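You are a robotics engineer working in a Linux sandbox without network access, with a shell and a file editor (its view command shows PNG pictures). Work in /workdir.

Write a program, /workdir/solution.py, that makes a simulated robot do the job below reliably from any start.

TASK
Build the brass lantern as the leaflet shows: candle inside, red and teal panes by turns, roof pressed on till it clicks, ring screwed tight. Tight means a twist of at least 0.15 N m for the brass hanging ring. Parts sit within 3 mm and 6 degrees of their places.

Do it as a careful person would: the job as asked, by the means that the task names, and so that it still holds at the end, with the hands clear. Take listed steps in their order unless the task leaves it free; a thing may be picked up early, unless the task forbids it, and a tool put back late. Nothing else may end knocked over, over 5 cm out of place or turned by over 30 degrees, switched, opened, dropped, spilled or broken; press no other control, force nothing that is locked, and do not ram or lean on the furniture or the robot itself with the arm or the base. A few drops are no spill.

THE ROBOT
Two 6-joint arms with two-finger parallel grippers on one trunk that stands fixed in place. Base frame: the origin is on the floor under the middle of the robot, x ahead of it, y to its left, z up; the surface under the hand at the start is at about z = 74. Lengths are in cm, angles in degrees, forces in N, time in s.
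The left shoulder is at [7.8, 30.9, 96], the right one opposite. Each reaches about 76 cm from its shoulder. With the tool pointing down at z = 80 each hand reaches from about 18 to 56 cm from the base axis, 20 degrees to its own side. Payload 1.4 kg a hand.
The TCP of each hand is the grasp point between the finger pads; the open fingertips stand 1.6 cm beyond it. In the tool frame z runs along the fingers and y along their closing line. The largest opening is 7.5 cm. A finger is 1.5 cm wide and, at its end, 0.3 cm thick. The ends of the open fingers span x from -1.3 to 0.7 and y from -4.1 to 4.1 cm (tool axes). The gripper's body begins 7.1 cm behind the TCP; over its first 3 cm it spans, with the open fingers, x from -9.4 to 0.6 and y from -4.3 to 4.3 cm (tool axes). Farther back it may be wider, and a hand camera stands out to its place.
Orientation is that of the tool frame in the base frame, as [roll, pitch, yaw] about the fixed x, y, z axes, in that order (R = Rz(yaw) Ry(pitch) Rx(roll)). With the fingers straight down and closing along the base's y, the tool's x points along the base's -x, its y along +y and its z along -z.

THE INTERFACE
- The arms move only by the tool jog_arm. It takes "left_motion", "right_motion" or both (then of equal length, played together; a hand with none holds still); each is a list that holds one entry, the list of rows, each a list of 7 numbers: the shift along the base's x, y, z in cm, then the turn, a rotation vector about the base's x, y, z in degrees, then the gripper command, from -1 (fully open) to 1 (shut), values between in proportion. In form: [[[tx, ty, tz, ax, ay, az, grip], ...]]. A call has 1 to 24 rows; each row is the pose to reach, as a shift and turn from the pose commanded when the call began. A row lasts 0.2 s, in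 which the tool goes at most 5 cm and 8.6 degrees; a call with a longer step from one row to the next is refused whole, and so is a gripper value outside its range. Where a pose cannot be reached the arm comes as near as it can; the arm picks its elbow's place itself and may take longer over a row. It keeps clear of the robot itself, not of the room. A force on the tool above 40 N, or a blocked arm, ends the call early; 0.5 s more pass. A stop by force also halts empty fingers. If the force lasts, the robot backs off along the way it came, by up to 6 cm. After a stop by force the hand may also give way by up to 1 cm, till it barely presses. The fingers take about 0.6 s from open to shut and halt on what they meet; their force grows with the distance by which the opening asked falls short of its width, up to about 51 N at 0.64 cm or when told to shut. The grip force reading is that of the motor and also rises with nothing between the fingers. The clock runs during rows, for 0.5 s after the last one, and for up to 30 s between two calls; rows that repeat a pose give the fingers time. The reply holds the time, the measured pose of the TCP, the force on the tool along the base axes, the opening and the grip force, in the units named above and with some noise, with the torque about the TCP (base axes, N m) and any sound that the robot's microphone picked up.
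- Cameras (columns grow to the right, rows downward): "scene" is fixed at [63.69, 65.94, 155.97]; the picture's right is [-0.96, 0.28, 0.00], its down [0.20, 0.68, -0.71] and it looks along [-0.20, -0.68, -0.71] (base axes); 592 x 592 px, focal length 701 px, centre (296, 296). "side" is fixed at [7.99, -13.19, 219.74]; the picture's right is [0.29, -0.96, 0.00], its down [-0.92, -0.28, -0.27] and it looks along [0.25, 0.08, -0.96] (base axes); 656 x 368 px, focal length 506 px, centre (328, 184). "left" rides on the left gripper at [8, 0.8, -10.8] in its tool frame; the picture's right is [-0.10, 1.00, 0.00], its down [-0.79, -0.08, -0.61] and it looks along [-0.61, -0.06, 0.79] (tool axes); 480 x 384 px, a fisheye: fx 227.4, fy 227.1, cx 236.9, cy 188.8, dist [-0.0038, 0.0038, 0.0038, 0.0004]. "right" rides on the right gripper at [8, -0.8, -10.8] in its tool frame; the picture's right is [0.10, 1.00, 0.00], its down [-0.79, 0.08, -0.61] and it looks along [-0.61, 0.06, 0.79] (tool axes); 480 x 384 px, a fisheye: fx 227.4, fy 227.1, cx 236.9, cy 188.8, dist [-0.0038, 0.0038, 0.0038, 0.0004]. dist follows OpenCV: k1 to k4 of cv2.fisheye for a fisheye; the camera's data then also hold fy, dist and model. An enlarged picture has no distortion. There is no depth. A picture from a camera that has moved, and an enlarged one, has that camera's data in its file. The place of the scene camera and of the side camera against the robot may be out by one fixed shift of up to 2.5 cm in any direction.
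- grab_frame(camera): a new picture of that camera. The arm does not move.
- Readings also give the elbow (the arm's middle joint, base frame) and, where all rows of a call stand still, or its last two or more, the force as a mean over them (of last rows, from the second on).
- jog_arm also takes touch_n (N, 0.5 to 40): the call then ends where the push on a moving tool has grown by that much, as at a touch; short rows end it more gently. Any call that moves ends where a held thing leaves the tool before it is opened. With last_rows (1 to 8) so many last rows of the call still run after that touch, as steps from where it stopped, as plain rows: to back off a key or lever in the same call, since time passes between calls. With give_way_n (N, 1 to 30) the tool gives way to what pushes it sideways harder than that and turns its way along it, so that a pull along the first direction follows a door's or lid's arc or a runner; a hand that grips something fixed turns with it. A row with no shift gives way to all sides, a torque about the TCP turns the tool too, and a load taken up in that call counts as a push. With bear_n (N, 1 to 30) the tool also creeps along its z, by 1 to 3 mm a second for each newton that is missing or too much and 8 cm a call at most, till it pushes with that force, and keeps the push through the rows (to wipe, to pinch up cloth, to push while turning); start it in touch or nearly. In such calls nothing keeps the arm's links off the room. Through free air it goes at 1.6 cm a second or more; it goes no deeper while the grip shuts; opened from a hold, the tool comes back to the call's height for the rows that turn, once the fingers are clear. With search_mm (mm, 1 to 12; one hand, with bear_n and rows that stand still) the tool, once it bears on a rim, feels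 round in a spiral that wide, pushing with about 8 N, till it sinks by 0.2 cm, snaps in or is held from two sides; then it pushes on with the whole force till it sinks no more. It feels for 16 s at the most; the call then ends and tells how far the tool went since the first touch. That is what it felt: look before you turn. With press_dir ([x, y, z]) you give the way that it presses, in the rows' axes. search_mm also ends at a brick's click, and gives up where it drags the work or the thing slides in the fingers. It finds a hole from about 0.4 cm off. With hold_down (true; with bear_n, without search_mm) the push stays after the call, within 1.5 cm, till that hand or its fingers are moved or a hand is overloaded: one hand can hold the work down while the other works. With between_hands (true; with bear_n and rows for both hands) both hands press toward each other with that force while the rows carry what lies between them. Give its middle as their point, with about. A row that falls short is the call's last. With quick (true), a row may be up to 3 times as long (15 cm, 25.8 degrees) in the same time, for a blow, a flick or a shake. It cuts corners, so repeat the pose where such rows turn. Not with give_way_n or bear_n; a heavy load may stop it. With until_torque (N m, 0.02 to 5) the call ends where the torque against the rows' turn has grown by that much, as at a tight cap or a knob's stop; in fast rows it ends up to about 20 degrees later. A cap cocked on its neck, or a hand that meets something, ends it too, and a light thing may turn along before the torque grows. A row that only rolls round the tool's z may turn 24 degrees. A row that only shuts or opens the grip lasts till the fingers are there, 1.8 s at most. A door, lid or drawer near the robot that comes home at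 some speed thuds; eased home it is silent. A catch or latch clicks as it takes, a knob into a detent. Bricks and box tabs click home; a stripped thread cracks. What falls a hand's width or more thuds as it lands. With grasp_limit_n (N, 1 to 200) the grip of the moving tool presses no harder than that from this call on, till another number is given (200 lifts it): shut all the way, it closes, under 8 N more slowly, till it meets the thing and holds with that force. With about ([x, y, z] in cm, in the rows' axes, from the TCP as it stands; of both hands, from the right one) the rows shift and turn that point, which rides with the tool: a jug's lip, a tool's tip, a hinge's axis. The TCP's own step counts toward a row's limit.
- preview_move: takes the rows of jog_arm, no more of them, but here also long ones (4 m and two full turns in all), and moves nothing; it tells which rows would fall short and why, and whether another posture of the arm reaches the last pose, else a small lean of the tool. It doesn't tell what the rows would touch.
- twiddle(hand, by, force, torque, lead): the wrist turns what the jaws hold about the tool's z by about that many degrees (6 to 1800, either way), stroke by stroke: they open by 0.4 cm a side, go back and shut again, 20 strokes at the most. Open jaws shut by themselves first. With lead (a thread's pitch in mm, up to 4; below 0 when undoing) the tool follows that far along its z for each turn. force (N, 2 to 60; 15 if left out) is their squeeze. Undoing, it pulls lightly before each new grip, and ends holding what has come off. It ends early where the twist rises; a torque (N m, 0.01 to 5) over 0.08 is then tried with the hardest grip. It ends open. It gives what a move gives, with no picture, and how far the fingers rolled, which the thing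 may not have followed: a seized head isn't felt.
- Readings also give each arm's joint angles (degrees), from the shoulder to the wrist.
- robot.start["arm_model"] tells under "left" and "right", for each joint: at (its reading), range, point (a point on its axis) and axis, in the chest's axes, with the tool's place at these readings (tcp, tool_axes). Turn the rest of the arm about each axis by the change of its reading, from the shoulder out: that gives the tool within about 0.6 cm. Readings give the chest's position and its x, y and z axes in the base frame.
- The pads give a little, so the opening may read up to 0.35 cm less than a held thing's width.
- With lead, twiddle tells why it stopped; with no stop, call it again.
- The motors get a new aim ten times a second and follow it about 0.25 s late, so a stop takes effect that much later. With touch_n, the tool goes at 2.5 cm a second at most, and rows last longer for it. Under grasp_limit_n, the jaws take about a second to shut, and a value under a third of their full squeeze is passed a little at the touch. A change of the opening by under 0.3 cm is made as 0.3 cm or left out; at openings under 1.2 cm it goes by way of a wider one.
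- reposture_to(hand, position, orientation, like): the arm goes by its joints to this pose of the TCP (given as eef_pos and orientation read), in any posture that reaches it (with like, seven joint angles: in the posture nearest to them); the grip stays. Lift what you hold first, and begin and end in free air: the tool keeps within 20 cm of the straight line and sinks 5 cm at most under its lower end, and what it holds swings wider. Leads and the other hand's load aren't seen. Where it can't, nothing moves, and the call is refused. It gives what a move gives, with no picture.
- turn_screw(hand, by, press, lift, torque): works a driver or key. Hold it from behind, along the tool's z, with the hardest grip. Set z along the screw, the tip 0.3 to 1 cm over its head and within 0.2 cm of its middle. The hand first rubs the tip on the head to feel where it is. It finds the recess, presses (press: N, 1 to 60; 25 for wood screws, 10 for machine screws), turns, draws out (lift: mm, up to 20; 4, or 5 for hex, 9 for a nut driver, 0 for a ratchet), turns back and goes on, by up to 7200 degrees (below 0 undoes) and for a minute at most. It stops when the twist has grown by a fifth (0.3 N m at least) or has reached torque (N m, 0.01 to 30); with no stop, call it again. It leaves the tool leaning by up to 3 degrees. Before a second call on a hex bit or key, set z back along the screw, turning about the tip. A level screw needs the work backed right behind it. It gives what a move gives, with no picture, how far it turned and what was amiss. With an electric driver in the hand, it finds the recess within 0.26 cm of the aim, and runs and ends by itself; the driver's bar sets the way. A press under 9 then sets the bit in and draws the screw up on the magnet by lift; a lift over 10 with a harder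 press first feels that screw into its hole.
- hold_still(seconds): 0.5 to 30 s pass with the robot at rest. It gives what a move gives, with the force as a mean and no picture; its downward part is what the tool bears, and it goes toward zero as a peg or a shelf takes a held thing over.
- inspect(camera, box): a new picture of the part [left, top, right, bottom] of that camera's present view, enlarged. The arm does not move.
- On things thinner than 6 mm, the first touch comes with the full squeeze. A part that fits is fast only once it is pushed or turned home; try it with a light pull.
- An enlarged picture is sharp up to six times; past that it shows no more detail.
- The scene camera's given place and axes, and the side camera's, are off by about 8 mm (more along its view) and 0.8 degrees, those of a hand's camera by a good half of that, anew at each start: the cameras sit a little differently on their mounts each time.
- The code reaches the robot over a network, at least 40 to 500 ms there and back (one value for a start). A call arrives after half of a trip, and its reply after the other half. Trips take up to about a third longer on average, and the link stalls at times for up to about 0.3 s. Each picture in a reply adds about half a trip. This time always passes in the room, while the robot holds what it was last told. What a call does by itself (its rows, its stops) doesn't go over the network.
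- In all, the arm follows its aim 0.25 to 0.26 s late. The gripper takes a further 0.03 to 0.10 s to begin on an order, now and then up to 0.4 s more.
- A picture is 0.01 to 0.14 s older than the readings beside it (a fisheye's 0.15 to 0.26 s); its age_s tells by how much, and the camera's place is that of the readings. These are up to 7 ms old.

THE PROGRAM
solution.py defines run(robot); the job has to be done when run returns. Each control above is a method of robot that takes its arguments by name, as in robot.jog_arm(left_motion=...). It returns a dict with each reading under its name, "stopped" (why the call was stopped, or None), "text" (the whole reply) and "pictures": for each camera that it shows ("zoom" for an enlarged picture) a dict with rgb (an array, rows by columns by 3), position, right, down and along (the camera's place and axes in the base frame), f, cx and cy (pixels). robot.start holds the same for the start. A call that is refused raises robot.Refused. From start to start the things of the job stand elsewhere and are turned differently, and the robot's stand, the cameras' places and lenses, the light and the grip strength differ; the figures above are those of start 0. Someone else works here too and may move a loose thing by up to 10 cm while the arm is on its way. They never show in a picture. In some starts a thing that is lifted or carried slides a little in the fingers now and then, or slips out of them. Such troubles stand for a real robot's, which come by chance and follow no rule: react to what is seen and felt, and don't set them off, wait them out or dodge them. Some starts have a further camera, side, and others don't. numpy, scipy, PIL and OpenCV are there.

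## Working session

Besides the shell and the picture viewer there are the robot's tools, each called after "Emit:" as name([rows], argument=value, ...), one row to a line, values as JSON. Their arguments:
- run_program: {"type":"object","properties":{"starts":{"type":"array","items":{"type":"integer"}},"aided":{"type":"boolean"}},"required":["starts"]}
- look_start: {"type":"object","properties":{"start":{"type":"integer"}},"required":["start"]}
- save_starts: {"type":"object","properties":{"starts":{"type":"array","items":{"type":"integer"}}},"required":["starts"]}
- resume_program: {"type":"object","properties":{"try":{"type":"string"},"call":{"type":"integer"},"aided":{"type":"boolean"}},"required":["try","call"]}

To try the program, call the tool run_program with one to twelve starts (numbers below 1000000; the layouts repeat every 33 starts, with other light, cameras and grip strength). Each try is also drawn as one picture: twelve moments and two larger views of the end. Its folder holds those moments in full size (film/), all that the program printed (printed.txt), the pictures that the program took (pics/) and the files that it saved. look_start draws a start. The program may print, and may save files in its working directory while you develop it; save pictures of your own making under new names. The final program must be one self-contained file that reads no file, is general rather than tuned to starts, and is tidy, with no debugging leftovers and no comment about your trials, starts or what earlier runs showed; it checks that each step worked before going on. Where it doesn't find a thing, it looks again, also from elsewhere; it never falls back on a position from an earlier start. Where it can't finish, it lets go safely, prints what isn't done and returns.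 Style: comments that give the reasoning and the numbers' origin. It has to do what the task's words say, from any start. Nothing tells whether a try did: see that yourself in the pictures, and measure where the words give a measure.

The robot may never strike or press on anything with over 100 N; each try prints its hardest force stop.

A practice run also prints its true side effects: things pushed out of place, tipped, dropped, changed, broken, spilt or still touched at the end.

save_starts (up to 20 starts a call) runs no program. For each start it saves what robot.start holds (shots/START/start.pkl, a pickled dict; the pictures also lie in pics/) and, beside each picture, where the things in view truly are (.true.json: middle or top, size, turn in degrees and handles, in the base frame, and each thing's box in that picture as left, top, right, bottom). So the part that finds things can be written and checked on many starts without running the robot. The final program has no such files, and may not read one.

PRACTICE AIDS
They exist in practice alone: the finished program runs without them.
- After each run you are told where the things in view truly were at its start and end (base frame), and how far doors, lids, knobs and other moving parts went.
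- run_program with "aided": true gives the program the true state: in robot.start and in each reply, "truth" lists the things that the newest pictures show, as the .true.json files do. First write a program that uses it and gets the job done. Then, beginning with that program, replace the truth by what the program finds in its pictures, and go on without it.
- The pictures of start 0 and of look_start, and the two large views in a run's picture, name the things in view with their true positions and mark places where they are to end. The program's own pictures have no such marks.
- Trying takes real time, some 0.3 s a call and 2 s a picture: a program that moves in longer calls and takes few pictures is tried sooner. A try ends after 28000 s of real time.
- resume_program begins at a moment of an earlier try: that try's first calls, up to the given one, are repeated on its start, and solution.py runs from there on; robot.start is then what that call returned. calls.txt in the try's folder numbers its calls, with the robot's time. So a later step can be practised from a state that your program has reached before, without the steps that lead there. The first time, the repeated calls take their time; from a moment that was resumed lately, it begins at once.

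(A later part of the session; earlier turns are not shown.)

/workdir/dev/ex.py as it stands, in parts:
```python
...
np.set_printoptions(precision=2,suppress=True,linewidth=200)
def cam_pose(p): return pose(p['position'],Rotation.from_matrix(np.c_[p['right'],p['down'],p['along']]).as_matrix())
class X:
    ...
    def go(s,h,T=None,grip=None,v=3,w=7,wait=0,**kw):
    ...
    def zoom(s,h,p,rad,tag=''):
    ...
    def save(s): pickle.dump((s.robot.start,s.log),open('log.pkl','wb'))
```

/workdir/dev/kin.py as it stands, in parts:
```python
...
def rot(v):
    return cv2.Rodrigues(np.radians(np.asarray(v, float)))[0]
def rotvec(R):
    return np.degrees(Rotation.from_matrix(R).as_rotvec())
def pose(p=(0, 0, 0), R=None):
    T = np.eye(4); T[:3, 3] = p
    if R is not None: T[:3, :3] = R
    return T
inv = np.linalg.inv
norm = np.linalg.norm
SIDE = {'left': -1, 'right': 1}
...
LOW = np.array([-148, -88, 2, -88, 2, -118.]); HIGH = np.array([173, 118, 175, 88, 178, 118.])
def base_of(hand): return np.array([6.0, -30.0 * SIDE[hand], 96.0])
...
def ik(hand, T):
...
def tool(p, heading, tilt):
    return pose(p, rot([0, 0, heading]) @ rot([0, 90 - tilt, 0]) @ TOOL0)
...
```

View /tmp/m.png

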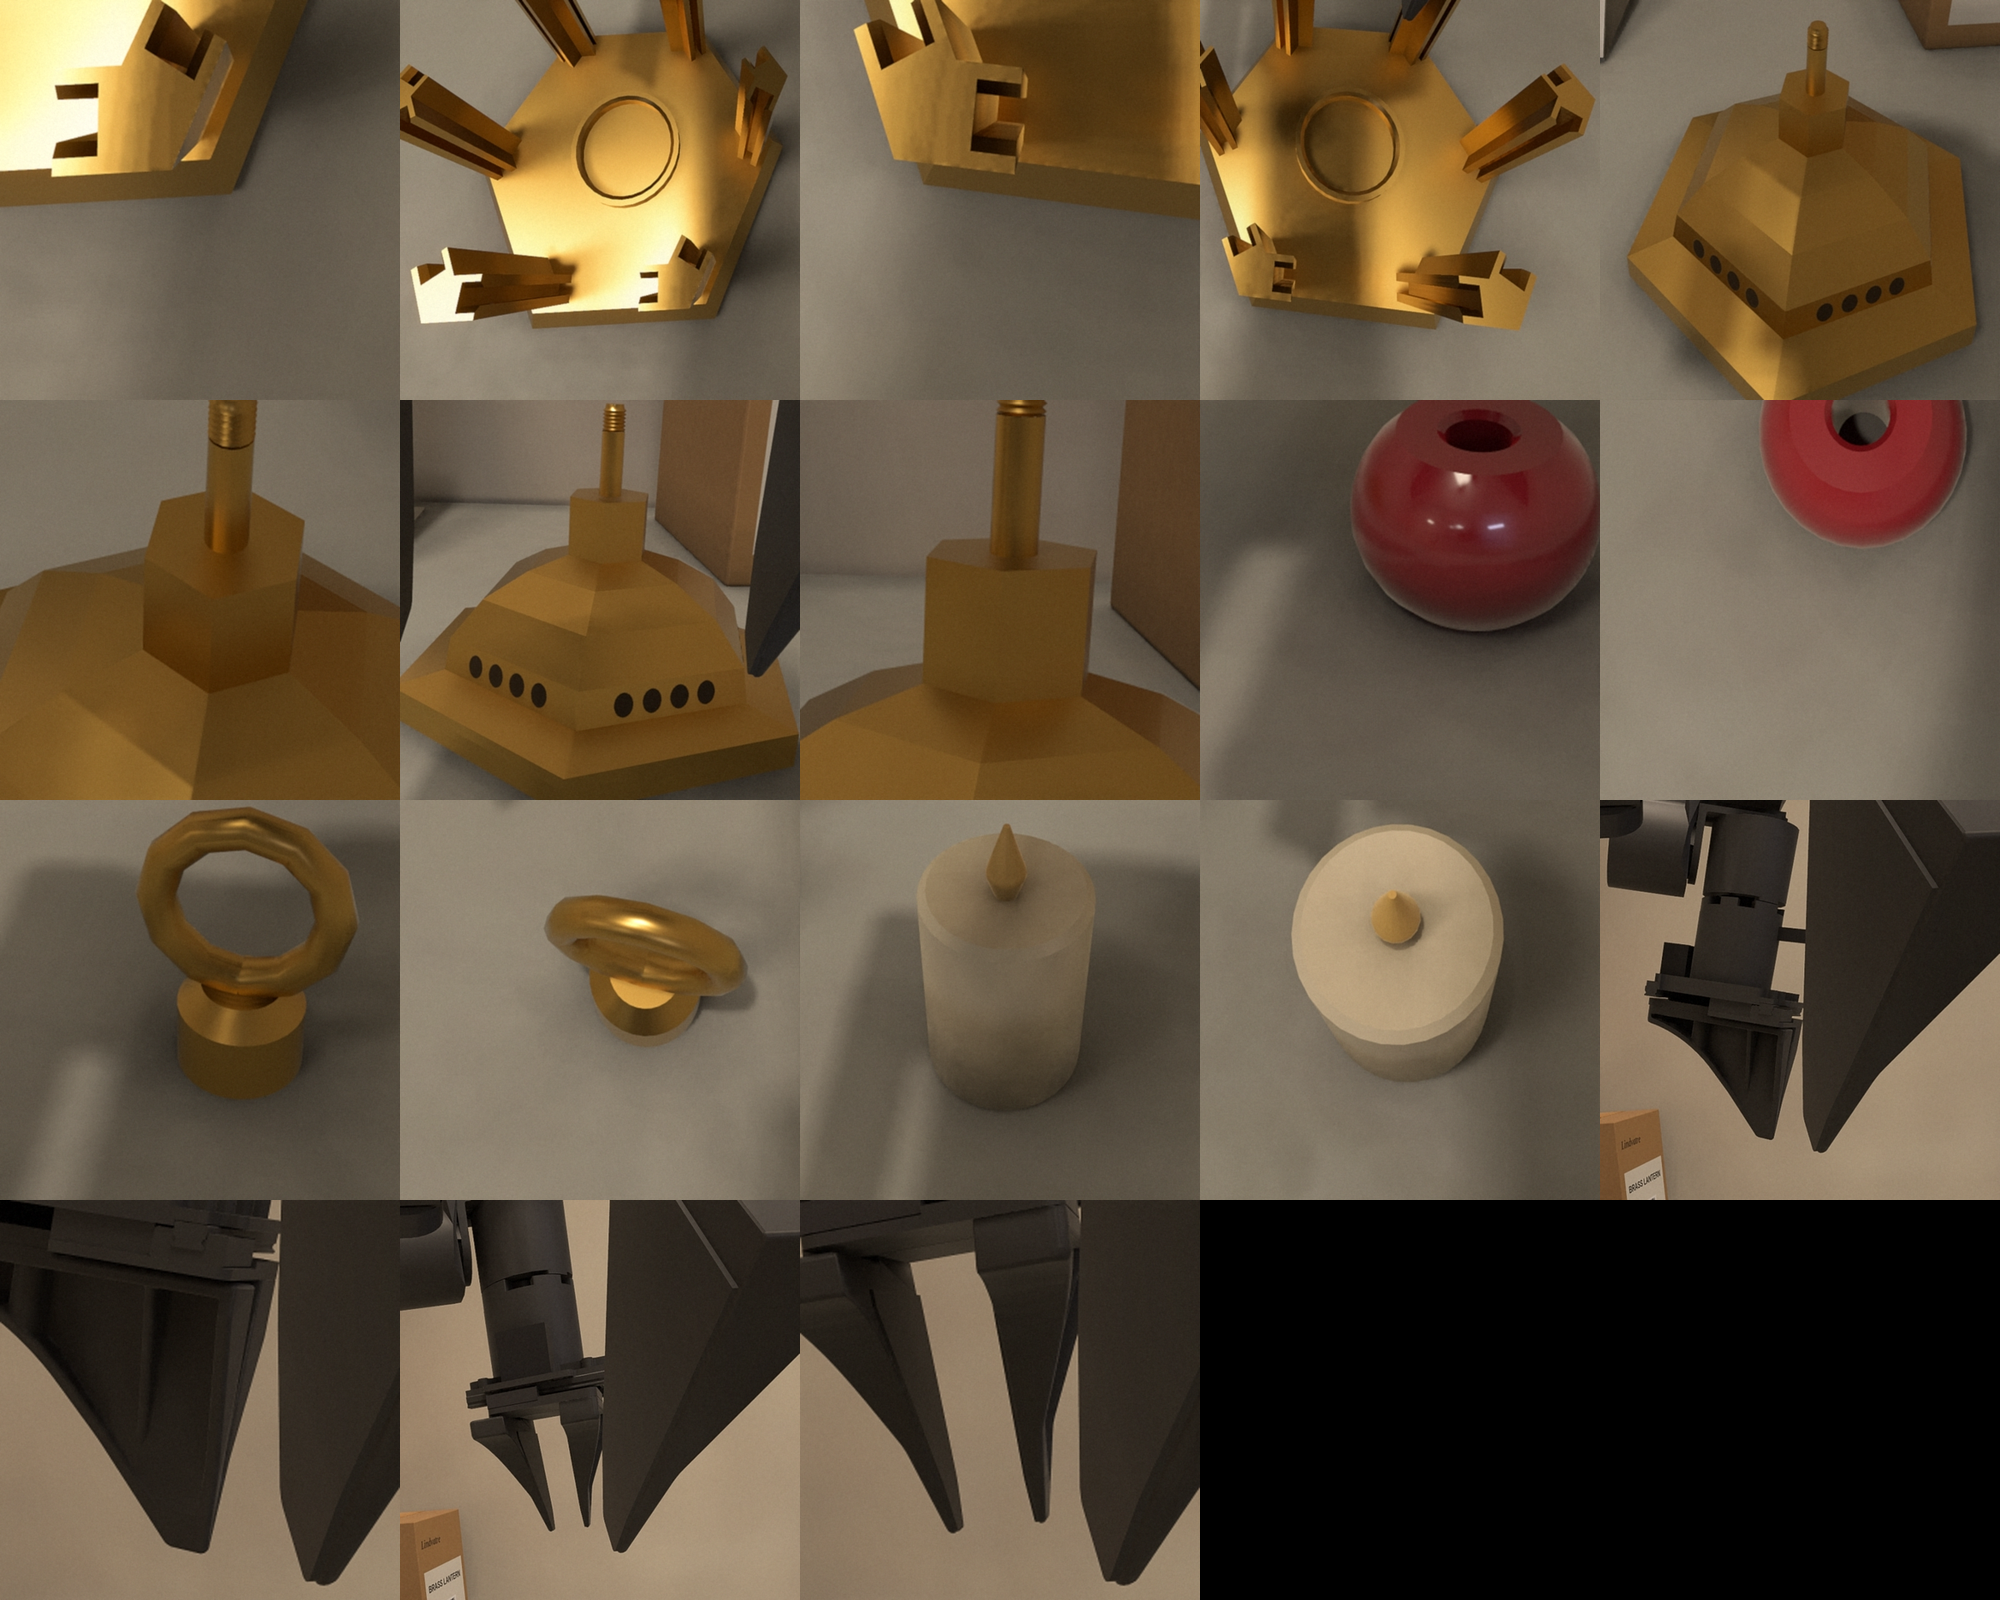

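```bash
cd /workdir; cat > dev/vis.py <<'E'
def apply(T, P):
    return np.asarray(P, float) @ T[:3, :3].T + T[:3, 3]
def unit(v):
    return v / (norm(v, axis=-1, keepdims=True) + 1e-12)
def nudge(T, d):
    """T shifted by d[:3] (cm) and turned by d[3:] (degrees), both in its own axes."""
    return T @ pose(d[:3], rot(d[3:]))
def offset(A, B):
    """The nudge that takes A to B."""
    D = inv(A) @ B
    return np.r_[D[:3, 3], rotvec(D[:3, :3])]
def ramp(x, zero, one):
    return np.clip((x - zero) / (one - zero), 0, 1)

BRASS, RED, TEAL, WAX, WOOD, BLACK = range(6)

class Shape:
    def __init__(self, ends, normals, paint, triangles):
        self.ends, self.normals, self.paint, self.triangles = ends, normals, paint, triangles
    def __add__(self, o):
        return Shape(*(np.concatenate(p) for p in zip(vars(self).values(), vars(o).values())))
    def at(self, T):
        return Shape(apply(T, self.ends), self.normals @ T[:3, :3].T, self.paint, apply(T, self.triangles))

def loft(rings, paint, caps=True, convex=True):
    rings = np.array(rings, float)
    n, k = rings.shape[:2]
    V = rings.reshape(-1, 3)
    faces = [[i * k + j, i * k + (j + 1) % k, (i + 1) * k + (j + 1) % k, (i + 1) * k + j]
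             for i in range(n - 1) for j in range(k)]
    walls = len(faces)
    if caps:
        faces += [list(range(k))[::-1], list(range((n - 1) * k, n * k))]
    sides, triangles = {}, []
    for i, f in enumerate(faces):
        normal = unit(np.cross(V[f], np.roll(V[f], -1, 0)).sum(0))
        for a, b in zip(f, f[1:] + f[:1]):
            sides.setdefault((min(a, b), max(a, b)), []).append(normal)
        if i < walls or convex:
            triangles += [[f[0], a, b] for a, b in zip(f[1:], f[2:])]
    sides = {e: m for e, m in sides.items() if len(m) == 2}
    return Shape(V[np.array(list(sides))], np.array(list(sides.values())), np.full(len(sides), paint), V[triangles])

def lathe(profile, k, paint, phase=0, caps=True):
    a = np.radians(phase + np.arange(k) * 360 / k)
    return loft([np.c_[r * np.cos(a), r * np.sin(a), np.full(k, z)] for r, z in profile], paint, caps)

def hidden(points, triangles, slack=0.06):
    """Camera coordinates."""
    A = triangles.transpose(0, 2, 1)
    A = A[np.abs(np.linalg.det(A)) > 1e-7]
    out = np.zeros(len(points), bool)
    if len(A) == 0 or len(points) == 0: return out
    M = inv(A).astype(np.float32)
    P = points.T.astype(np.float32)
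    limit = (1 + slack / norm(points, axis=1)).astype(np.float32)
    for i in range(0, len(M), 128):
        a, b, c = (M[i:i + 128, j] @ P for j in range(3))
        out |= ((np.minimum(np.minimum(a, b), c) >= 0) & (a + b + c > limit)).any(0)
    return out

class View:
    def __init__(self, pic, white=(1, 1, 1)):
        self.rgb = pic['rgb']
        self.f = np.array([pic['f'], pic.get('fy', pic['f'])])
        self.c = np.array([pic['cx'], pic['cy']]) - 0.5
        self.fisheye = pic.get('model') == 'fisheye'
        self.dist = pic.get('dist')
        self.size = np.array(self.rgb.shape[1::-1])
        self.T = pose(pic['position'], Rotation.from_matrix(np.c_[pic['right'], pic['down'], pic['along']]).as_matrix())
        im = self.rgb.astype(np.float32) / np.float32(white)
        soft = cv2.GaussianBlur(im, (0, 0), 0.9)
        level = cv2.GaussianBlur(im.mean(2), (0, 0), 6) + 25
        self.gx = cv2.Scharr(soft, -1, 1, 0) / 32
        self.gy = cv2.Scharr(soft, -1, 0, 1) / 32
        self.level = level
        self.soft = soft
        self.blockers = np.zeros((0, 3, 3))
    def pixels(self, P):
        if not self.fisheye:
            return P[..., :2] / np.maximum(P[..., 2:], 1e-3) * self.f + self.c
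        t = np.arctan2(norm(P[..., :2], axis=-1, keepdims=True), P[..., 2:])
        return unit(P[..., :2]) * t * np.polyval([*self.dist[::-1], 1], t * t) * self.f + self.c
    def rays(self, U):
        x = (np.asarray(U, float) - self.c) / self.f
        if not self.fisheye:
            return unit(np.concatenate([x, np.ones_like(x[..., :1])], -1))
        t = r = norm(x, axis=-1, keepdims=True)
        for _ in range(4):
            t = r / np.polyval([*self.dist[::-1], 1], t * t)
        return np.concatenate([unit(x) * np.sin(t), np.cos(t)], -1)
    def inside(self, U, margin=3):
        ok = ((U > margin) & (U < self.size - 1 - margin)).all(-1)
        return ok & (norm(U - self.c, axis=-1) < 235) if self.fisheye else ok

def sample(image, U):
    U = U.astype(np.float32)
    return cv2.remap(image, U[..., 0], U[..., 1], cv2.INTER_LINEAR, borderMode=cv2.BORDER_REPLICATE)

def paints(rgb):
    hsv = cv2.cvtColor(np.ascontiguousarray(rgb, np.float32), cv2.COLOR_RGB2HSV)
    h, s, v = (hsv[..., 0] + 90) % 360 - 90, hsv[..., 1], hsv[..., 2]
    lit = ramp(v, 8, 20)
    return np.stack([ramp(s, .35, .55) * ramp(h, 15, 26) * ramp(h, 75, 62) * lit,
                     ramp(s, .25, .42) * ramp(h, 18, 10) * ramp(h, -45, -28) * lit,
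                     ramp(s, .12, .3) * ramp(h, 80, 120) * ramp(h, 225, 200) * lit,
                     ramp(s, .05, .11) * ramp(s, .42, .3) * ramp(h, 10, 22) * ramp(h, 75, 60) * ramp(v, 45, 65),
                     ramp(s, .22, .35) * ramp(h, 14, 21) * ramp(h, 48, 40) * lit,
                     ramp(s, .45, .3) * ramp(v, 85, 60)], -1)

def outline(view, shape, T, step, creases=True, blockers=None):
    """Points along the edges that the camera should see, with the shape at T in camera coordinates."""
    eye = inv(T)[:3, 3]
    facing = np.einsum('ejk,ek->ej', shape.normals, unit(eye - shape.ends.mean(1)))
    rim = facing[:, 0] * facing[:, 1] < 0
    sharp = (facing.min(1) > 0) & ((shape.normals[:, 0] * shape.normals[:, 1]).sum(1) < 0.85)
    e = np.flatnonzero(rim | (sharp & creases))
    ends = apply(T, shape.ends[e])
    length = norm(unit(ends[:, 0]) - unit(ends[:, 1]), axis=1) * view.f[0] / step
    marks = np.r_[0, np.cumsum(length)]
    at = np.arange(0.5, marks[-1])
    i = np.searchsorted(marks, at) - 1
    t, e = ((at - marks[i]) / length[i])[:, None], e[i]
    P = shape.ends[e, 0] * (1 - t) + shape.ends[e, 1] * t
    C = apply(T, P)
    U = view.pixels(C)
    ok = view.inside(U) & (C[:, 2] > 1)
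    own = apply(T, shape.triangles)
    ok[ok] = ~hidden(C[ok], np.concatenate([own, view.blockers] + ([] if blockers is None else [blockers])))
    P, C, U, e, t = P[ok], C[ok], U[ok], e[ok], t[ok]
    along = unit(view.pixels(apply(T, P + 0.01 * unit(shape.ends[e, 1] - shape.ends[e, 0]))) - U)
    N = along[:, ::-1] * [1, -1]
    outward = (shape.normals[e] * np.abs(facing[e, ::-1, None])).sum(1)
    N *= np.where(((view.pixels(apply(T, P + 0.01 * unit(outward))) - U) * N).sum(1) < 0, -1, 1)[:, None]
    outer = rim[e]
    outer[outer] = ~hidden(view.rays(U[outer] + 2.5 * N[outer]) * 1000, own)
    return dict(P=P, U=U, N=N, outer=outer, paint=shape.paint[e], e=e, t=t)

def edge_peaks(view, o, reach):
    """Along each point's normal: where the picture has edges, and how much each looks like the one sought."""
    t = np.arange(-reach - 3, reach + 4)
    N = o['N'][:, None]
    along = N[..., ::-1] * [1, -1]
    U = o['U'][:, None] + N * t[:, None]
    gx, gy = (sum(sample(g, U + k * along) for k in (-2, 0, 2)) / 3 for g in (view.gx, view.gy))
    def size(g):
        grey = g.mean(-1, keepdims=True)
        return np.sqrt(grey[..., 0] ** 2 + ((g - grey) ** 2).sum(-1))
    across = size(gx * N[..., :1] + gy * N[..., 1:])
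    aslant = size(gx * along[..., :1] + gy * along[..., 1:])[:, 3:-3]
    a, b, c = across[:, 2:-4], across[:, 3:-3], across[:, 4:-2]
    peak = (b > a) & (b >= c) & view.inside(U[:, 3:-3], 1)
    where = t[3:-3] + np.where(peak, 0.5 * (a - c) / np.minimum(a - 2 * b + c, -1e-6), 0)
    contrast = (b / sample(view.level, U[:, 3:-3]) / 0.012) ** 3
    weight = peak * contrast / (1 + contrast) * ramp(aslant / (b + 1e-6), 0.7, 0.3)
    like = np.take_along_axis(paints(sample(view.soft, U)), o['paint'][:, None, None], 2)[..., 0]
    inner, beyond = like[:, :-6], like[:, 6:]
    weight *= np.where(o['outer'][:, None], (0.06 + 0.94 * inner) * (1 - 0.8 * beyond), 0.25)
    return where, weight

def slopes(view, o, T):
    """Where the outline's points lie along their normals with the shape at T, and how that changes with a nudge."""
    U = view.pixels(apply(T, o['P']))
    G = np.stack([((view.pixels(apply(T, o['P'] + d)) - U) * o['N']).sum(1) for d in np.eye(3) * 1e-3], 1) * 1e3
    return ((U - o['U']) * o['N']).sum(1), np.c_[G, np.radians(np.cross(o['P'], G))]

def refine(view, shape, T, spread, blurs=(8, 4, 2, 1, 0.7), blockers=None, prior=None):
    prior = T if prior is None else prior
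    stiff = np.diag(1 / np.square(spread))
    for blur in blurs:
        o = outline(view, shape, T, 7 if blur > 1 else 5, blur <= 2, blockers)
        if len(o['P']) < 12:
            return T, np.zeros((6, 6)), 0.0, o
        where, weight = edge_peaks(view, o, int(3 * blur + 2))
        for _ in range(5):
            now, J = slopes(view, o, T)
            gap = where - now[:, None]
            w = weight * np.exp(-0.5 * (gap / blur) ** 2)
            total = w.sum(1) + 1e-9
            miss = (w * gap).sum(1) / total
            trust = total / (total + 0.08)
            W = trust / (blur ** 2 * 4)
            H = J.T @ (J * W[:, None])
            T = nudge(T, np.linalg.solve(H + stiff, J.T @ (W * miss) + stiff @ offset(T, prior)))
    o.update(miss=miss, trust=trust, target=now + miss)
    return T, H, float(trust[o['outer']].mean()) if o['outer'].any() else 0.0, o

def shift_search(view, shape, T, reach, blockers=None):
    """Turns the line of sight to where the outline best matches the paint's border. Returns score, pose."""
    o = outline(view, shape, T, 6, False, blockers)
    k = o['outer']
    if k.sum() < 8: return 0, T
    if not hasattr(view, 'maps'):
        view.maps = cv2.GaussianBlur(paints(view.soft), (0, 0), 2.5)
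    g = np.arange(-reach, reach + 1, 4)
    S = np.stack(np.meshgrid(g, g), -1).reshape(-1, 1, 2)
    def look(U):
        U = np.clip(np.rint(U + S).astype(int), 0, view.size - 1)
        return view.maps[U[..., 1], U[..., 0], o['paint'][k]]
    score = (look(o['U'][k] - 5 * o['N'][k]) - 0.8 * look(o['U'][k] + 5 * o['N'][k])).mean(1)
    best = score.argmax()
    mid = o['U'].mean(0)
    return score[best], pose(R=rot(np.degrees(np.cross(view.rays(mid), view.rays(mid + S[best, 0]))))) @ T
E
cat > dev/shapes0.py <<'E'
def frame_shape(R0=8.3,z0=0.3,R1=7.5,z1=1.8,a=5.6,out=0.55,inn=0.55,wall=2.4,floor=2.76,floor2=2.9,g=0.21,g2=0.35,zf=10.8,top=11.3,c_out=2.65,c_in=2.3,c_in2=2.45,zc=2.6,zc2=2.3):
    s=lathe([(R0,0),(R0,z0),(R1,z1)],6,BRASS)
    s=s+lathe([(c_out,z1),(c_out,zc),(c_in2,zc),(c_in,zc2),(c_in,z1)],24,BRASS,caps=False)
    def section(g,floor,z):
        half=np.array([(a+out,wall,z),(a+g,wall,z),(a+g,floor,z),(a-g,floor,z),(a-g,wall,z),(a-inn,wall,z)])*[1,-1,1]@rot([0,0,30]).T
        k=1/np.cos(np.pi/6)
        return [((a+out)*k,0,z),*half,((a-inn)*k,0,z),*(half[::-1]*[1,-1,1])]
    post=loft([section(g,floor,z1),section(g,floor,zf),section(g2,floor2,top)],BRASS,convex=False)
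    for k in range(6): s=s+post.at(pose(R=rot([0,0,60*k])))
    return s
def roof_shape(R0=7.85,z0=1.1,R1=5.9,z1=2.0,z2=3.1,R3=4.6,z3=4.5,R4=3.0,z4=5.4,R5=1.5,z5=5.8,z6=7.7,rs=0.32,z7=10.5,rt=0.2,top=10.7):
    return lathe([(R0,0),(R0,z0),(R1,z1),(R1,z2),(R3,z3),(R4,z4),(R5,z5),(R5,z6)],6,BRASS)+lathe([(rs,z6),(rs,z7),(rt,top)],16,BRASS)
def candle_shape(r=2.2,z0=6.7,r1=2.0,z1=6.9,rf0=0.2,rf=0.45,zf=7.5,top=8.6,rt=0.06):
    return lathe([(r,0),(r,z0),(r1,z1)],32,WAX)+lathe([(rf0,z1),(rf,zf),(rt,top)],16,WOOD)
def bead_shape(r0=1.1,r1=1.42,r2=1.6,r3=1.66,top=2.4,bore=0.38,mouth=0.52):
    return lathe([(bore,.2),(mouth,0),(r0,0),(r1,top/6),(r2,top/3),(r3,top/2),(r2,top*2/3),(r1,top*5/6),(r0,top),(mouth,top),(bore,top-.2),(bore,.2)],24,RED,caps=False)
def ring_shape(rc=1.05,zc=1.2,rn=0.55,zn=1.65,R=1.55,r=0.4,zr=3.25):
    a=np.radians(np.arange(12)*30)
    tube=np.c_[R+r*np.cos(a),r*np.sin(a),0*a]
    return lathe([(rc,0),(rc,zc),(rn,zn)],24,BRASS)+loft([tube@rot([0,-b,0]).T+[0,0,zr] for b in np.arange(NSEG+1)*360/NSEG+PH],BRASS,caps=False)
NSEG,PH=12,-90
def box(lo,hi,paint):
    return loft([[(lo[0],lo[1],z),(hi[0],lo[1],z),(hi[0],hi[1],z),(lo[0],hi[1],z)] for z in (lo[2],hi[2])],paint)
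def pane_shape(paint,w=2.7,t=0.15,h=9.3): return box((-t,-w,0),(t,w,h),paint)
E
cat > dev/tools.py <<'E'
import pickle,json,glob,inspect,time
from PIL import Image
np.set_printoptions(precision=2,suppress=True,linewidth=200)
def overlay(view,items,scale=2,flip=False):
    im=cv2.resize(view.rgb,None,fx=scale,fy=scale,interpolation=cv2.INTER_CUBIC)
    for shape,T in items:
        o=outline(view,shape,T,4)
        for u,out in zip(o['U'],o['outer']):
            cv2.circle(im,tuple(np.rint(((u+.5)*scale-.5)*16).astype(int).tolist()),10,(0,255,0) if out else (0,200,255),-1,cv2.LINE_AA,4)
    return im[::-1,::-1] if flip else im
def sheet(ims,nc,size,out='/tmp/m.png'):
    S=Image.new('RGB',(size*nc,size*((len(ims)+nc-1)//nc)))
    for k,i in enumerate(ims):
        i=Image.fromarray(np.ascontiguousarray(i)); i=i.resize((size,int(size*i.height/i.width)),Image.LANCZOS)
        S.paste(i,(size*(k%nc),size*(k//nc)))
    S.save(out)
def white_of(pic):
    im=pic['rgb'].reshape(-1,3).astype(float); im=im[(im.min(1)>60)&(im.max(1)<240)]
    c=np.log(im[:,[0,2]]/im[:,1:2]); m=np.array([.1,-.15])
    for s in (.2,.1,.05,.03,.03):
        w=np.exp(-((c-m)**2).sum(1)/2/s/s); m=w@c/w.sum()
    return np.exp([m[0],0,m[1]])
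def true_pose(t): return pose([*t['centre'][:2],t['foot_top_z'][0]],rot([0,0,t['yaw']]))
def bundle(fn,views,Ts,fixed=(),blurs=(6,4,3,2,2,1.5,1,1,.7,.7),P=None):
    P={**{k:v.default for k,v in inspect.signature(fn).parameters.items()},**(P or {})}
    free=[k for k in P if k not in fixed]; n=len(free)
    for blur in blurs:
        s=fn(**P); ds=[(fn(**{**P,k:P[k]+1e-3}).ends-s.ends)*1e3 for k in free]
        A=np.eye(n+6*len(views))*.01; A[:n,:n]=np.eye(n)*30; b=np.zeros(len(A)); q=[]
        for i,v in enumerate(views):
            o=outline(v,s,Ts[i],3,True); where,weight=edge_peaks(v,o,int(3*blur+2))
            now,J=slopes(v,o,Ts[i]); w=weight*np.exp(-.5*(where/blur)**2); tot=w.sum(1)+1e-9; miss=(w*where).sum(1)/tot; tr=tot/(tot+.08); W=tr/blur**2
            Js=np.stack([((d[o['e'],0]*(1-o['t'])+d[o['e'],1]*o['t'])*J[:,:3]).sum(1) for d in ds],1)
            J=np.c_[Js,J]; ix=np.r_[:n,n+6*i:n+6*i+6]
            A[np.ix_(ix,ix)]+=J.T@(J*W[:,None]); b[ix]+=J.T@(W*miss); q.append(tr[o['outer']].mean())
        d=np.linalg.solve(A,b)
        for k,x in zip(free,d): P[k]+=x
        for i in range(len(views)): Ts[i]=nudge(Ts[i],d[n+6*i:n+6*i+6])
    print({k:round(float(v),3) for k,v in P.items()},np.array(q))
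    return P
E
cat > /tmp/f1.py <<'E'
for f in('kin','vis','shapes0','tools'): exec(open(f'/workdir/dev/{f}.py').read())
st,L=pickle.load(open('runs/004_start10/log.pkl','rb'))
W={c:white_of(p) for c,p in st['pictures'].items()};print(W)
tr={t['name']:t for t in st['truth']}
views=[];Ts=[]
S=frame_shape()
def add(v,Tw):
    t=time.time()
    T=inv(v.T)@Tw
    sc,T=shift_search(v,S,T,80)
    T,H,q,o=refine(v,S,T,[2,2,2,5,5,5],(12,8,6,4,3))
    print(sc,q,offset(v.T,Tw@inv(T)),time.time()-t)
    views.append(v);Ts.append(T)
for i in (1,3,14,17): add(View(L[i]['pic'],W[L[i]['cam']]),true_pose(tr['brass lantern frame']))
def load(f):
    p=json.load(open(f+'.json'));p['rgb']=np.array(Image.open(f+'.png').convert('RGB'));return p
for k in (6,7,8): add(View(load(f'runs/003_start8/pics/00{k}_zoom'),white_of(load('runs/003_start8/pics/000_right'))),pose([44.2,5,74],rot([0,0,110])))
add(View(load(f'runs/002_start16/pics/012_zoom'),white_of(load('runs/002_start16/pics/000_scene'))),pose([43.3,-7.3,74],rot([0,0,-60])))
P=bundle(frame_shape,views,Ts,fixed=('R0',),blurs=(6,6,4,4,4,3,3,3,2,2,2,2,1.5,1.5,1,1,1,.7,.7))
pickle.dump((P,Ts),open('/tmp/fr.pkl','wb'))
S=frame_shape(**P)
sheet([overlay(views[i],[(S,Ts[i])]) for i in (0,1,5,7)],2,850)
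E
python3 /tmp/f1.py
```

```text
{'scene': array([1.09, 1.  , 0.85]), 'right': array([1.09, 1.  , 0.86]), 'left': array([1.11, 1.  , 0.85]), 'side': array([1.07, 1.  , 0.87])}
0.50947285 0.795353925449982 [-0.71 -0.05  0.42  2.85  0.48  0.66] 0.07855486869812012
0.41021317 0.7658632927919086 [-1.28  0.01  0.57  3.56  1.27  0.87] 0.07364416122436523
0.7685736 0.8818397500112167 [ 0.81  0.89  1.42  0.71 -0.09  0.45] 0.12079668045043945
0.82468283 0.906311152896841 [-0.39  0.01  1.51  0.27  0.13  0.19] 0.05165576934814453
0.7398151 0.8891257389039904 [ 0.03  0.12  1.31  2.04 -1.87  0.72] 0.05752396583557129
0.5373516 0.861295491152113 [ 0.2  -0.06  1.35  1.57 -2.18  0.64] 0.08051061630249023
0.57047665 0.856755966066416 [ 0.31  0.    1.33  1.75 -2.57  0.88] 0.08161449432373047
0.65579003 0.876344837818611 [ 1.89 -0.95  1.96 -1.   -1.08 -2.02] 0.10154318809509277
{'R0': 8.3, 'z0': 0.503, 'R1': 7.616, 'z1': 1.815, 'a': 5.793, 'out': 0.509, 'inn': 0.513, 'wall': 2.249, 'floor': 2.787, 'floor2': 2.77, 'g': 0.206, 'g2': 0.343, 'zf': 10.986, 'top': 11.308, 'c_out': 2.498, 'c_in': 2.483, 'c_in2': 2.501, 'zc': 2.708, 'zc2': 2.57} [0.76 0.8  0.88 0.86 0.84 0.84 0.82 0.85]
```

View /tmp/m.png

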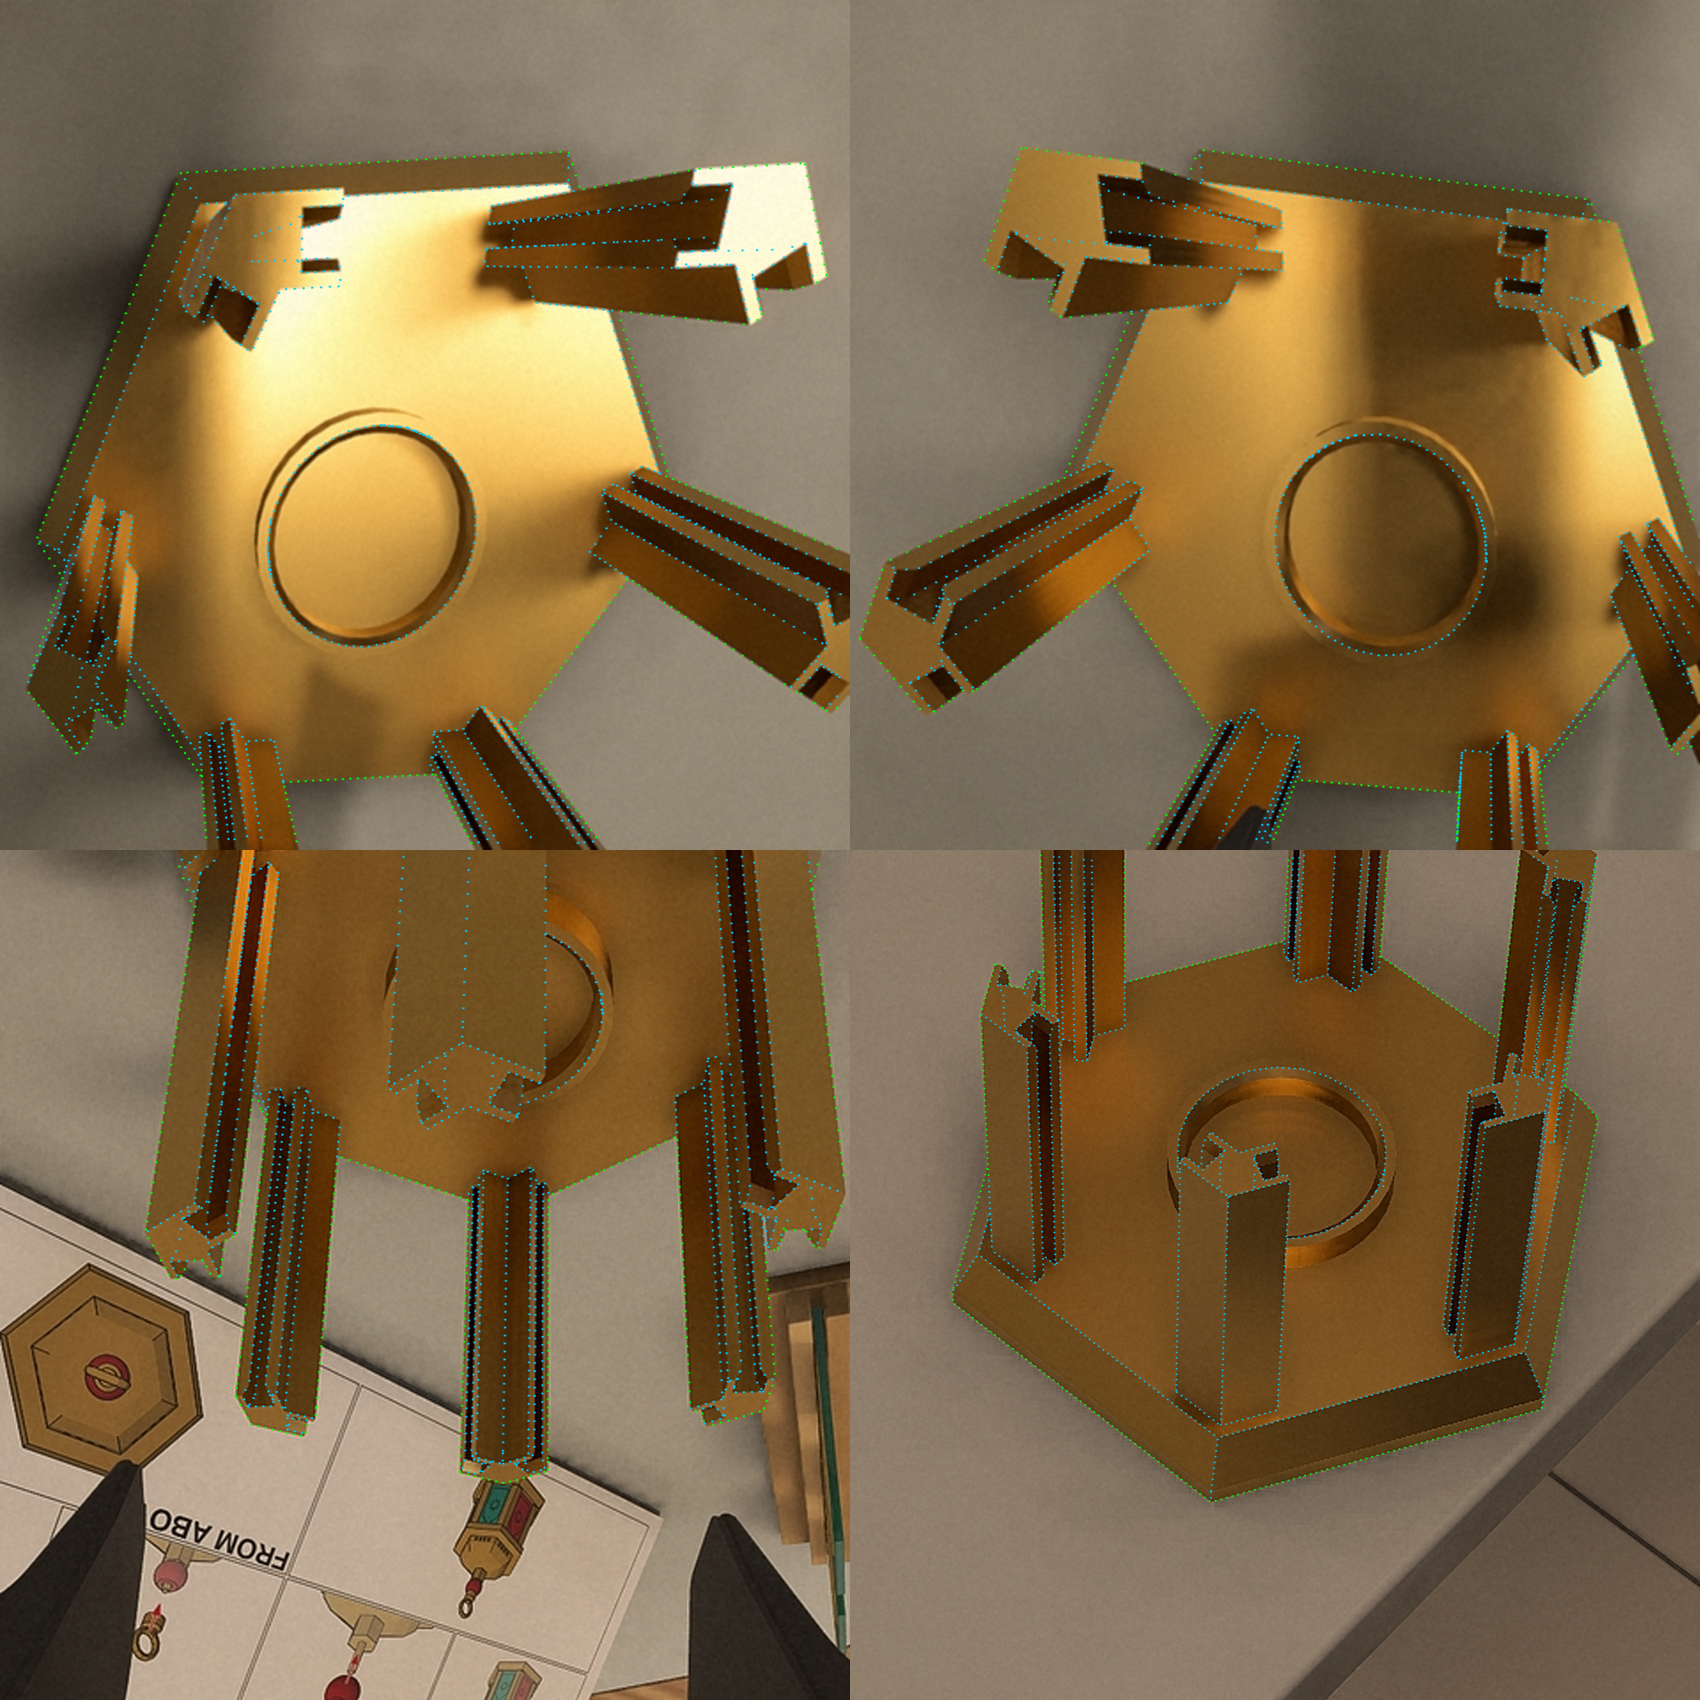

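```bash
cd /workdir; sed -i 's/^def frame_shape.*/def frame_shape(R0=8.314,z0=0.5,R1=7.62,z1=1.8,a=5.8,out=0.51,inn=0.51,wall=2.25,floor=2.78,floor2=2.78,g=0.21,g2=0.35,zf=11.0,top=11.3,c_out=2.78,c_in=2.28,c_in2=2.5,zc=2.7,zc2=2.1):/' dev/shapes0.py
cat > dev/e3.py <<'E'
def run(robot):
    x=X(robot); rng=np.random.default_rng(1)
    F=np.array(x.truth['brass lantern frame']['centre'])
    park={'left':tool([25,45,100],35,15),'right':tool([25,-45,100],-35,15)}
    for h in SIDE: x.go(h,park[h])
    for h in SIDE:
        for g in (1,0,-1):
            x.go(h,grip=g); x.zoom(h,(x.cmd[h]@[-1,0,-1,1])[:3],4.5,'fingers')
        for name,N in ((('brass lantern frame',26),('pane rack',5)) if h=='left' else (('brass lantern frame',20),('brass lantern roof',10))):
            F=np.array(x.truth[name]['centre'])
            d=F-base_of(h); hd=np.degrees(np.arctan2(d[1],d[0])); n=0
            while n<N:
                a=hd+rng.uniform(-70,70)
                T=tool([*(F-rot([0,0,a+rng.uniform(-15,15)])@[rng.uniform(-3,14),0,0])[:2],rng.uniform(92,102)],a,rng.uniform(-5,45))@pose(R=rot([rng.uniform(-10,10),0,0]))
                q=ik(h,T)
                if q is None or (q<LOW+5).any() or (q>HIGH-5).any() or q[2]<35: continue
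                c=(inv(T@x.mount[h])@[*F,1])[:3]
                if c[1]/c[2]<-0.75 or c[1]/c[2]>-0.15: continue
                x.go(h,T); x.zoom(h,F,8.5 if 'rack' not in name else 10,name); n+=1
        if h=='right':
            for name in ('red glass bead','brass hanging ring','short battery candle'):
                P=np.array(x.truth[name]['centre']); d=P-base_of(h); hd=np.degrees(np.arctan2(d[1],d[0]))
                for dist,tilt,da in ((0,15,-30),(10,30,20)):
                    if x.go(h,tool([*(P-rot([0,0,hd+da])@[dist,0,0])[:2],90],hd+da,tilt)): x.zoom(h,P,6 if 'candle' in name else 4.5,name)
        x.go(h,park[h])
    x.save()
E
cat dev/kin.py dev/ex.py dev/e3.py > solution.py
```

```text
(no output)
```

Emit:
run_program(starts=[8,9,10,11], aided=true)

```text
start 8: the program ran to its end; ended at 275 s after 223 calls; force stops 0; side effects: none; picture: runs/005_start8/film.png
truly, at the start (base frame, cm): brass lantern frame middle [44.2, 5.0, 79.6], turned 110.0 degrees; short battery candle middle [30.9, -11.1, 78.3], turned 29.0 degrees; red glass pane middle [43.8, 44.4, 79.4], turned -115.0 degrees; teal glass pane middle [52.9, 40.2, 79.4], turned -115.0 degrees; red glass pane middle [40.5, 37.1, 79.4], turned -115.0 degrees; teal glass pane middle [49.6, 33.0, 79.4], turned -115.0 degrees; red glass pane middle [37.1, 29.9, 79.4], turned -115.0 degrees; teal glass pane middle [46.2, 25.7, 79.4], turned -115.0 degrees; red glass bead middle [32.9, -20.4, 75.2], turned -17.0 degrees; brass lantern roof middle [49.1, -23.8, 79.3], turned 133.0 degrees; brass hanging ring middle [46.3, -41.5, 76.6], turned 27.0 degrees; pane rack middle [45.0, 35.0, 75.1], turned -115.0 degrees
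truly, at the end (base frame, cm): brass lantern frame middle [44.2, 5.0, 79.6], turned 110.0 degrees; short battery candle middle [30.9, -11.1, 78.3], turned 29.0 degrees; red glass pane middle [43.8, 44.4, 79.4], turned -115.0 degrees; teal glass pane middle [52.9, 40.2, 79.4], turned -115.0 degrees; red glass pane middle [40.5, 37.1, 79.4], turned -115.0 degrees; teal glass pane middle [49.6, 33.0, 79.4], turned -115.0 degrees; red glass pane middle [37.1, 29.9, 79.4], turned -115.0 degrees; teal glass pane middle [46.2, 25.7, 79.4], turned -115.0 degrees; red glass bead middle [32.9, -20.4, 75.2], turned -17.0 degrees; brass lantern roof middle [49.1, -23.8, 79.3], turned 133.0 degrees; brass hanging ring middle [46.3, -41.5, 76.6], turned 27.0 degrees; pane rack middle [45.0, 35.0, 75.1], turned -115.0 degrees

start 9: the program ran to its end; ended at 266 s after 223 calls; force stops 0; side effects: none; picture: runs/005_start9/film.png
truly, at the start (base frame, cm): brass lantern frame middle [41.2, -3.1, 79.6], turned 13.0 degrees; short battery candle middle [47.9, -34.9, 78.3], turned 93.0 degrees; red glass pane middle [35.8, 33.7, 79.4], turned -108.0 degrees; teal glass pane middle [45.3, 30.5, 79.4], turned -108.0 degrees; red glass pane middle [33.3, 26.1, 79.4], turned -108.0 degrees; teal glass pane middle [42.8, 22.9, 79.4], turned -108.0 degrees; red glass pane middle [30.8, 18.5, 79.4], turned -108.0 degrees; teal glass pane middle [40.3, 15.3, 79.4], turned -108.0 degrees; red glass bead middle [35.1, -24.1, 75.2], turned -117.0 degrees; brass lantern roof middle [62.3, -24.7, 79.3], turned 25.0 degrees; brass hanging ring middle [40.6, -38.1, 76.6], turned 160.0 degrees; pane rack middle [38.0, 24.5, 75.1], turned -108.0 degrees; lantern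 leaflet middle [73.5, 8.6, 87.3], turned -85.0 degrees
truly, at the end (base frame, cm): brass lantern frame middle [41.2, -3.1, 79.6], turned 13.0 degrees; short battery candle middle [47.9, -34.9, 78.3], turned 93.0 degrees; red glass pane middle [35.8, 33.7, 79.4], turned -108.0 degrees; teal glass pane middle [45.3, 30.5, 79.4], turned -108.0 degrees; red glass pane middle [33.3, 26.1, 79.4], turned -108.0 degrees; teal glass pane middle [42.8, 22.9, 79.4], turned -108.0 degrees; red glass pane middle [30.8, 18.5, 79.4], turned -108.0 degrees; teal glass pane middle [40.3, 15.3, 79.4], turned -108.0 degrees; red glass bead middle [35.1, -24.1, 75.2], turned -117.0 degrees; brass lantern roof middle [62.3, -24.7, 79.3], turned 25.0 degrees; brass hanging ring middle [40.6, -38.1, 76.6], turned 160.0 degrees; pane rack middle [38.0, 24.5, 75.1], turned -108.0 degrees

start 10: the program ran to its end; ended at 313 s after 223 calls; force stops 0; side effects: none; picture: runs/005_start10/film.png
truly, at the start (base frame, cm): brass lantern frame middle [38.6, -7.0, 79.6], turned -52.0 degrees; short battery candle middle [35.7, -25.5, 78.3], turned -128.0 degrees; red glass pane middle [51.6, 29.5, 79.4], turned -116.0 degrees; teal glass pane middle [60.6, 25.1, 79.4], turned -116.0 degrees; red glass pane middle [48.1, 22.3, 79.4], turned -116.0 degrees; teal glass pane middle [57.1, 17.9, 79.4], turned -116.0 degrees; red glass pane middle [44.6, 15.1, 79.4], turned -116.0 degrees; teal glass pane middle [53.6, 10.7, 79.4], turned -116.0 degrees; red glass bead middle [42.1, -53.3, 75.2], turned 28.0 degrees; brass lantern roof middle [55.4, -37.5, 79.3], turned -72.0 degrees; brass hanging ring middle [35.2, -38.5, 76.6], turned -115.0 degrees;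 green china spoon middle [48.9, 73.2, 80.3], turned -90.0 degrees; fox lid middle [28.0, 77.0, 75.8], turned -84.0 degrees; bunny lid middle [39.0, 77.0, 76.2], turned -102.0 degrees; pane rack middle [52.6, 20.1, 75.1], turned -116.0 degrees; orange china spoon middle [48.9, 78.4, 80.3], turned -90.0 degrees
truly, at the end (base frame, cm): brass lantern frame middle [38.6, -7.0, 79.6], turned -52.0 degrees; short battery candle middle [35.7, -25.5, 78.3], turned -128.0 degrees; red glass pane middle [51.6, 29.5, 79.4], turned -116.0 degrees; teal glass pane middle [60.6, 25.1, 79.4], turned -116.0 degrees; red glass pane middle [48.1, 22.3, 79.4], turned -116.0 degrees; teal glass pane middle [57.1, 17.9, 79.4], turned -116.0 degrees; red glass pane middle [44.6, 15.1, 79.4], turned -116.0 degrees; teal glass pane middle [53.6, 10.7, 79.4], turned -116.0 degrees; red glass bead middle [42.1, -53.3, 75.2], turned 28.0 degrees; brass lantern roof middle [55.4, -37.5, 79.3], turned -72.0 degrees; brass hanging ring middle [35.2, -38.5, 76.6], turned -115.0 degrees; fox lid middle [28.0, 77.0, 75.8], turned -84.0 degrees; green china spoon middle [48.9, 73.2, 80.3], turned -90.0 degrees; bunny lid middle [39.0, 77.0, 76.2], turned -102.0 degrees

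start 11: the program ran to its end; ended at 244 s after 220 calls; force stops 0; side effects: none; picture: runs/005_start11/film.png
truly, at the start (base frame, cm): brass lantern frame middle [45.8, 4.1, 79.6], turned 8.0 degrees; short battery candle middle [33.2, -12.4, 78.3], turned 144.0 degrees; red glass pane middle [51.0, 37.2, 79.4], turned -65.0 degrees; teal glass pane middle [60.1, 41.4, 79.4], turned -65.0 degrees; red glass pane middle [54.3, 29.9, 79.4], turned -65.0 degrees; teal glass pane middle [63.4, 34.1, 79.4], turned -65.0 degrees; red glass pane middle [57.6, 22.6, 79.4], turned -65.0 degrees; teal glass pane middle [66.7, 26.8, 79.4], turned -65.0 degrees; red glass bead middle [57.9, -43.5, 75.2], turned 32.0 degrees; brass lantern roof middle [50.0, -19.7, 79.3], turned 56.0 degrees; brass hanging ring middle [47.0, -34.3, 76.6], turned 142.0 degrees; pane rack middle [58.8, 32.0, 75.1], turned -65.0 degrees
truly, at the end (base frame, cm): brass lantern frame middle [45.8, 4.1, 79.6], turned 8.0 degrees; short battery candle middle [33.2, -12.4, 78.3], turned 144.0 degrees; red glass pane middle [51.0, 37.2, 79.4], turned -65.0 degrees; teal glass pane middle [60.1, 41.4, 79.4], turned -65.0 degrees; red glass pane middle [54.3, 29.9, 79.4], turned -65.0 degrees; teal glass pane middle [63.4, 34.1, 79.4], turned -65.0 degrees; red glass pane middle [57.6, 22.6, 79.4], turned -65.0 degrees; teal glass pane middle [66.7, 26.8, 79.4], turned -65.0 degrees; red glass bead middle [57.9, -43.5, 75.2], turned 32.0 degrees; brass lantern roof middle [50.0, -19.7, 79.3], turned 56.0 degrees; brass hanging ring middle [47.0, -34.3, 76.6], turned 142.0 degrees; pane rack middle [58.8, 32.0, 75.1], turned -65.0 degrees
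unreach [ 57.9 -43.5  90. ] None
```

```bash
ls /workdir/runs
```

```text
002_start16
003_start8
004_start10
005_start10
005_start11
005_start8
005_start9
```

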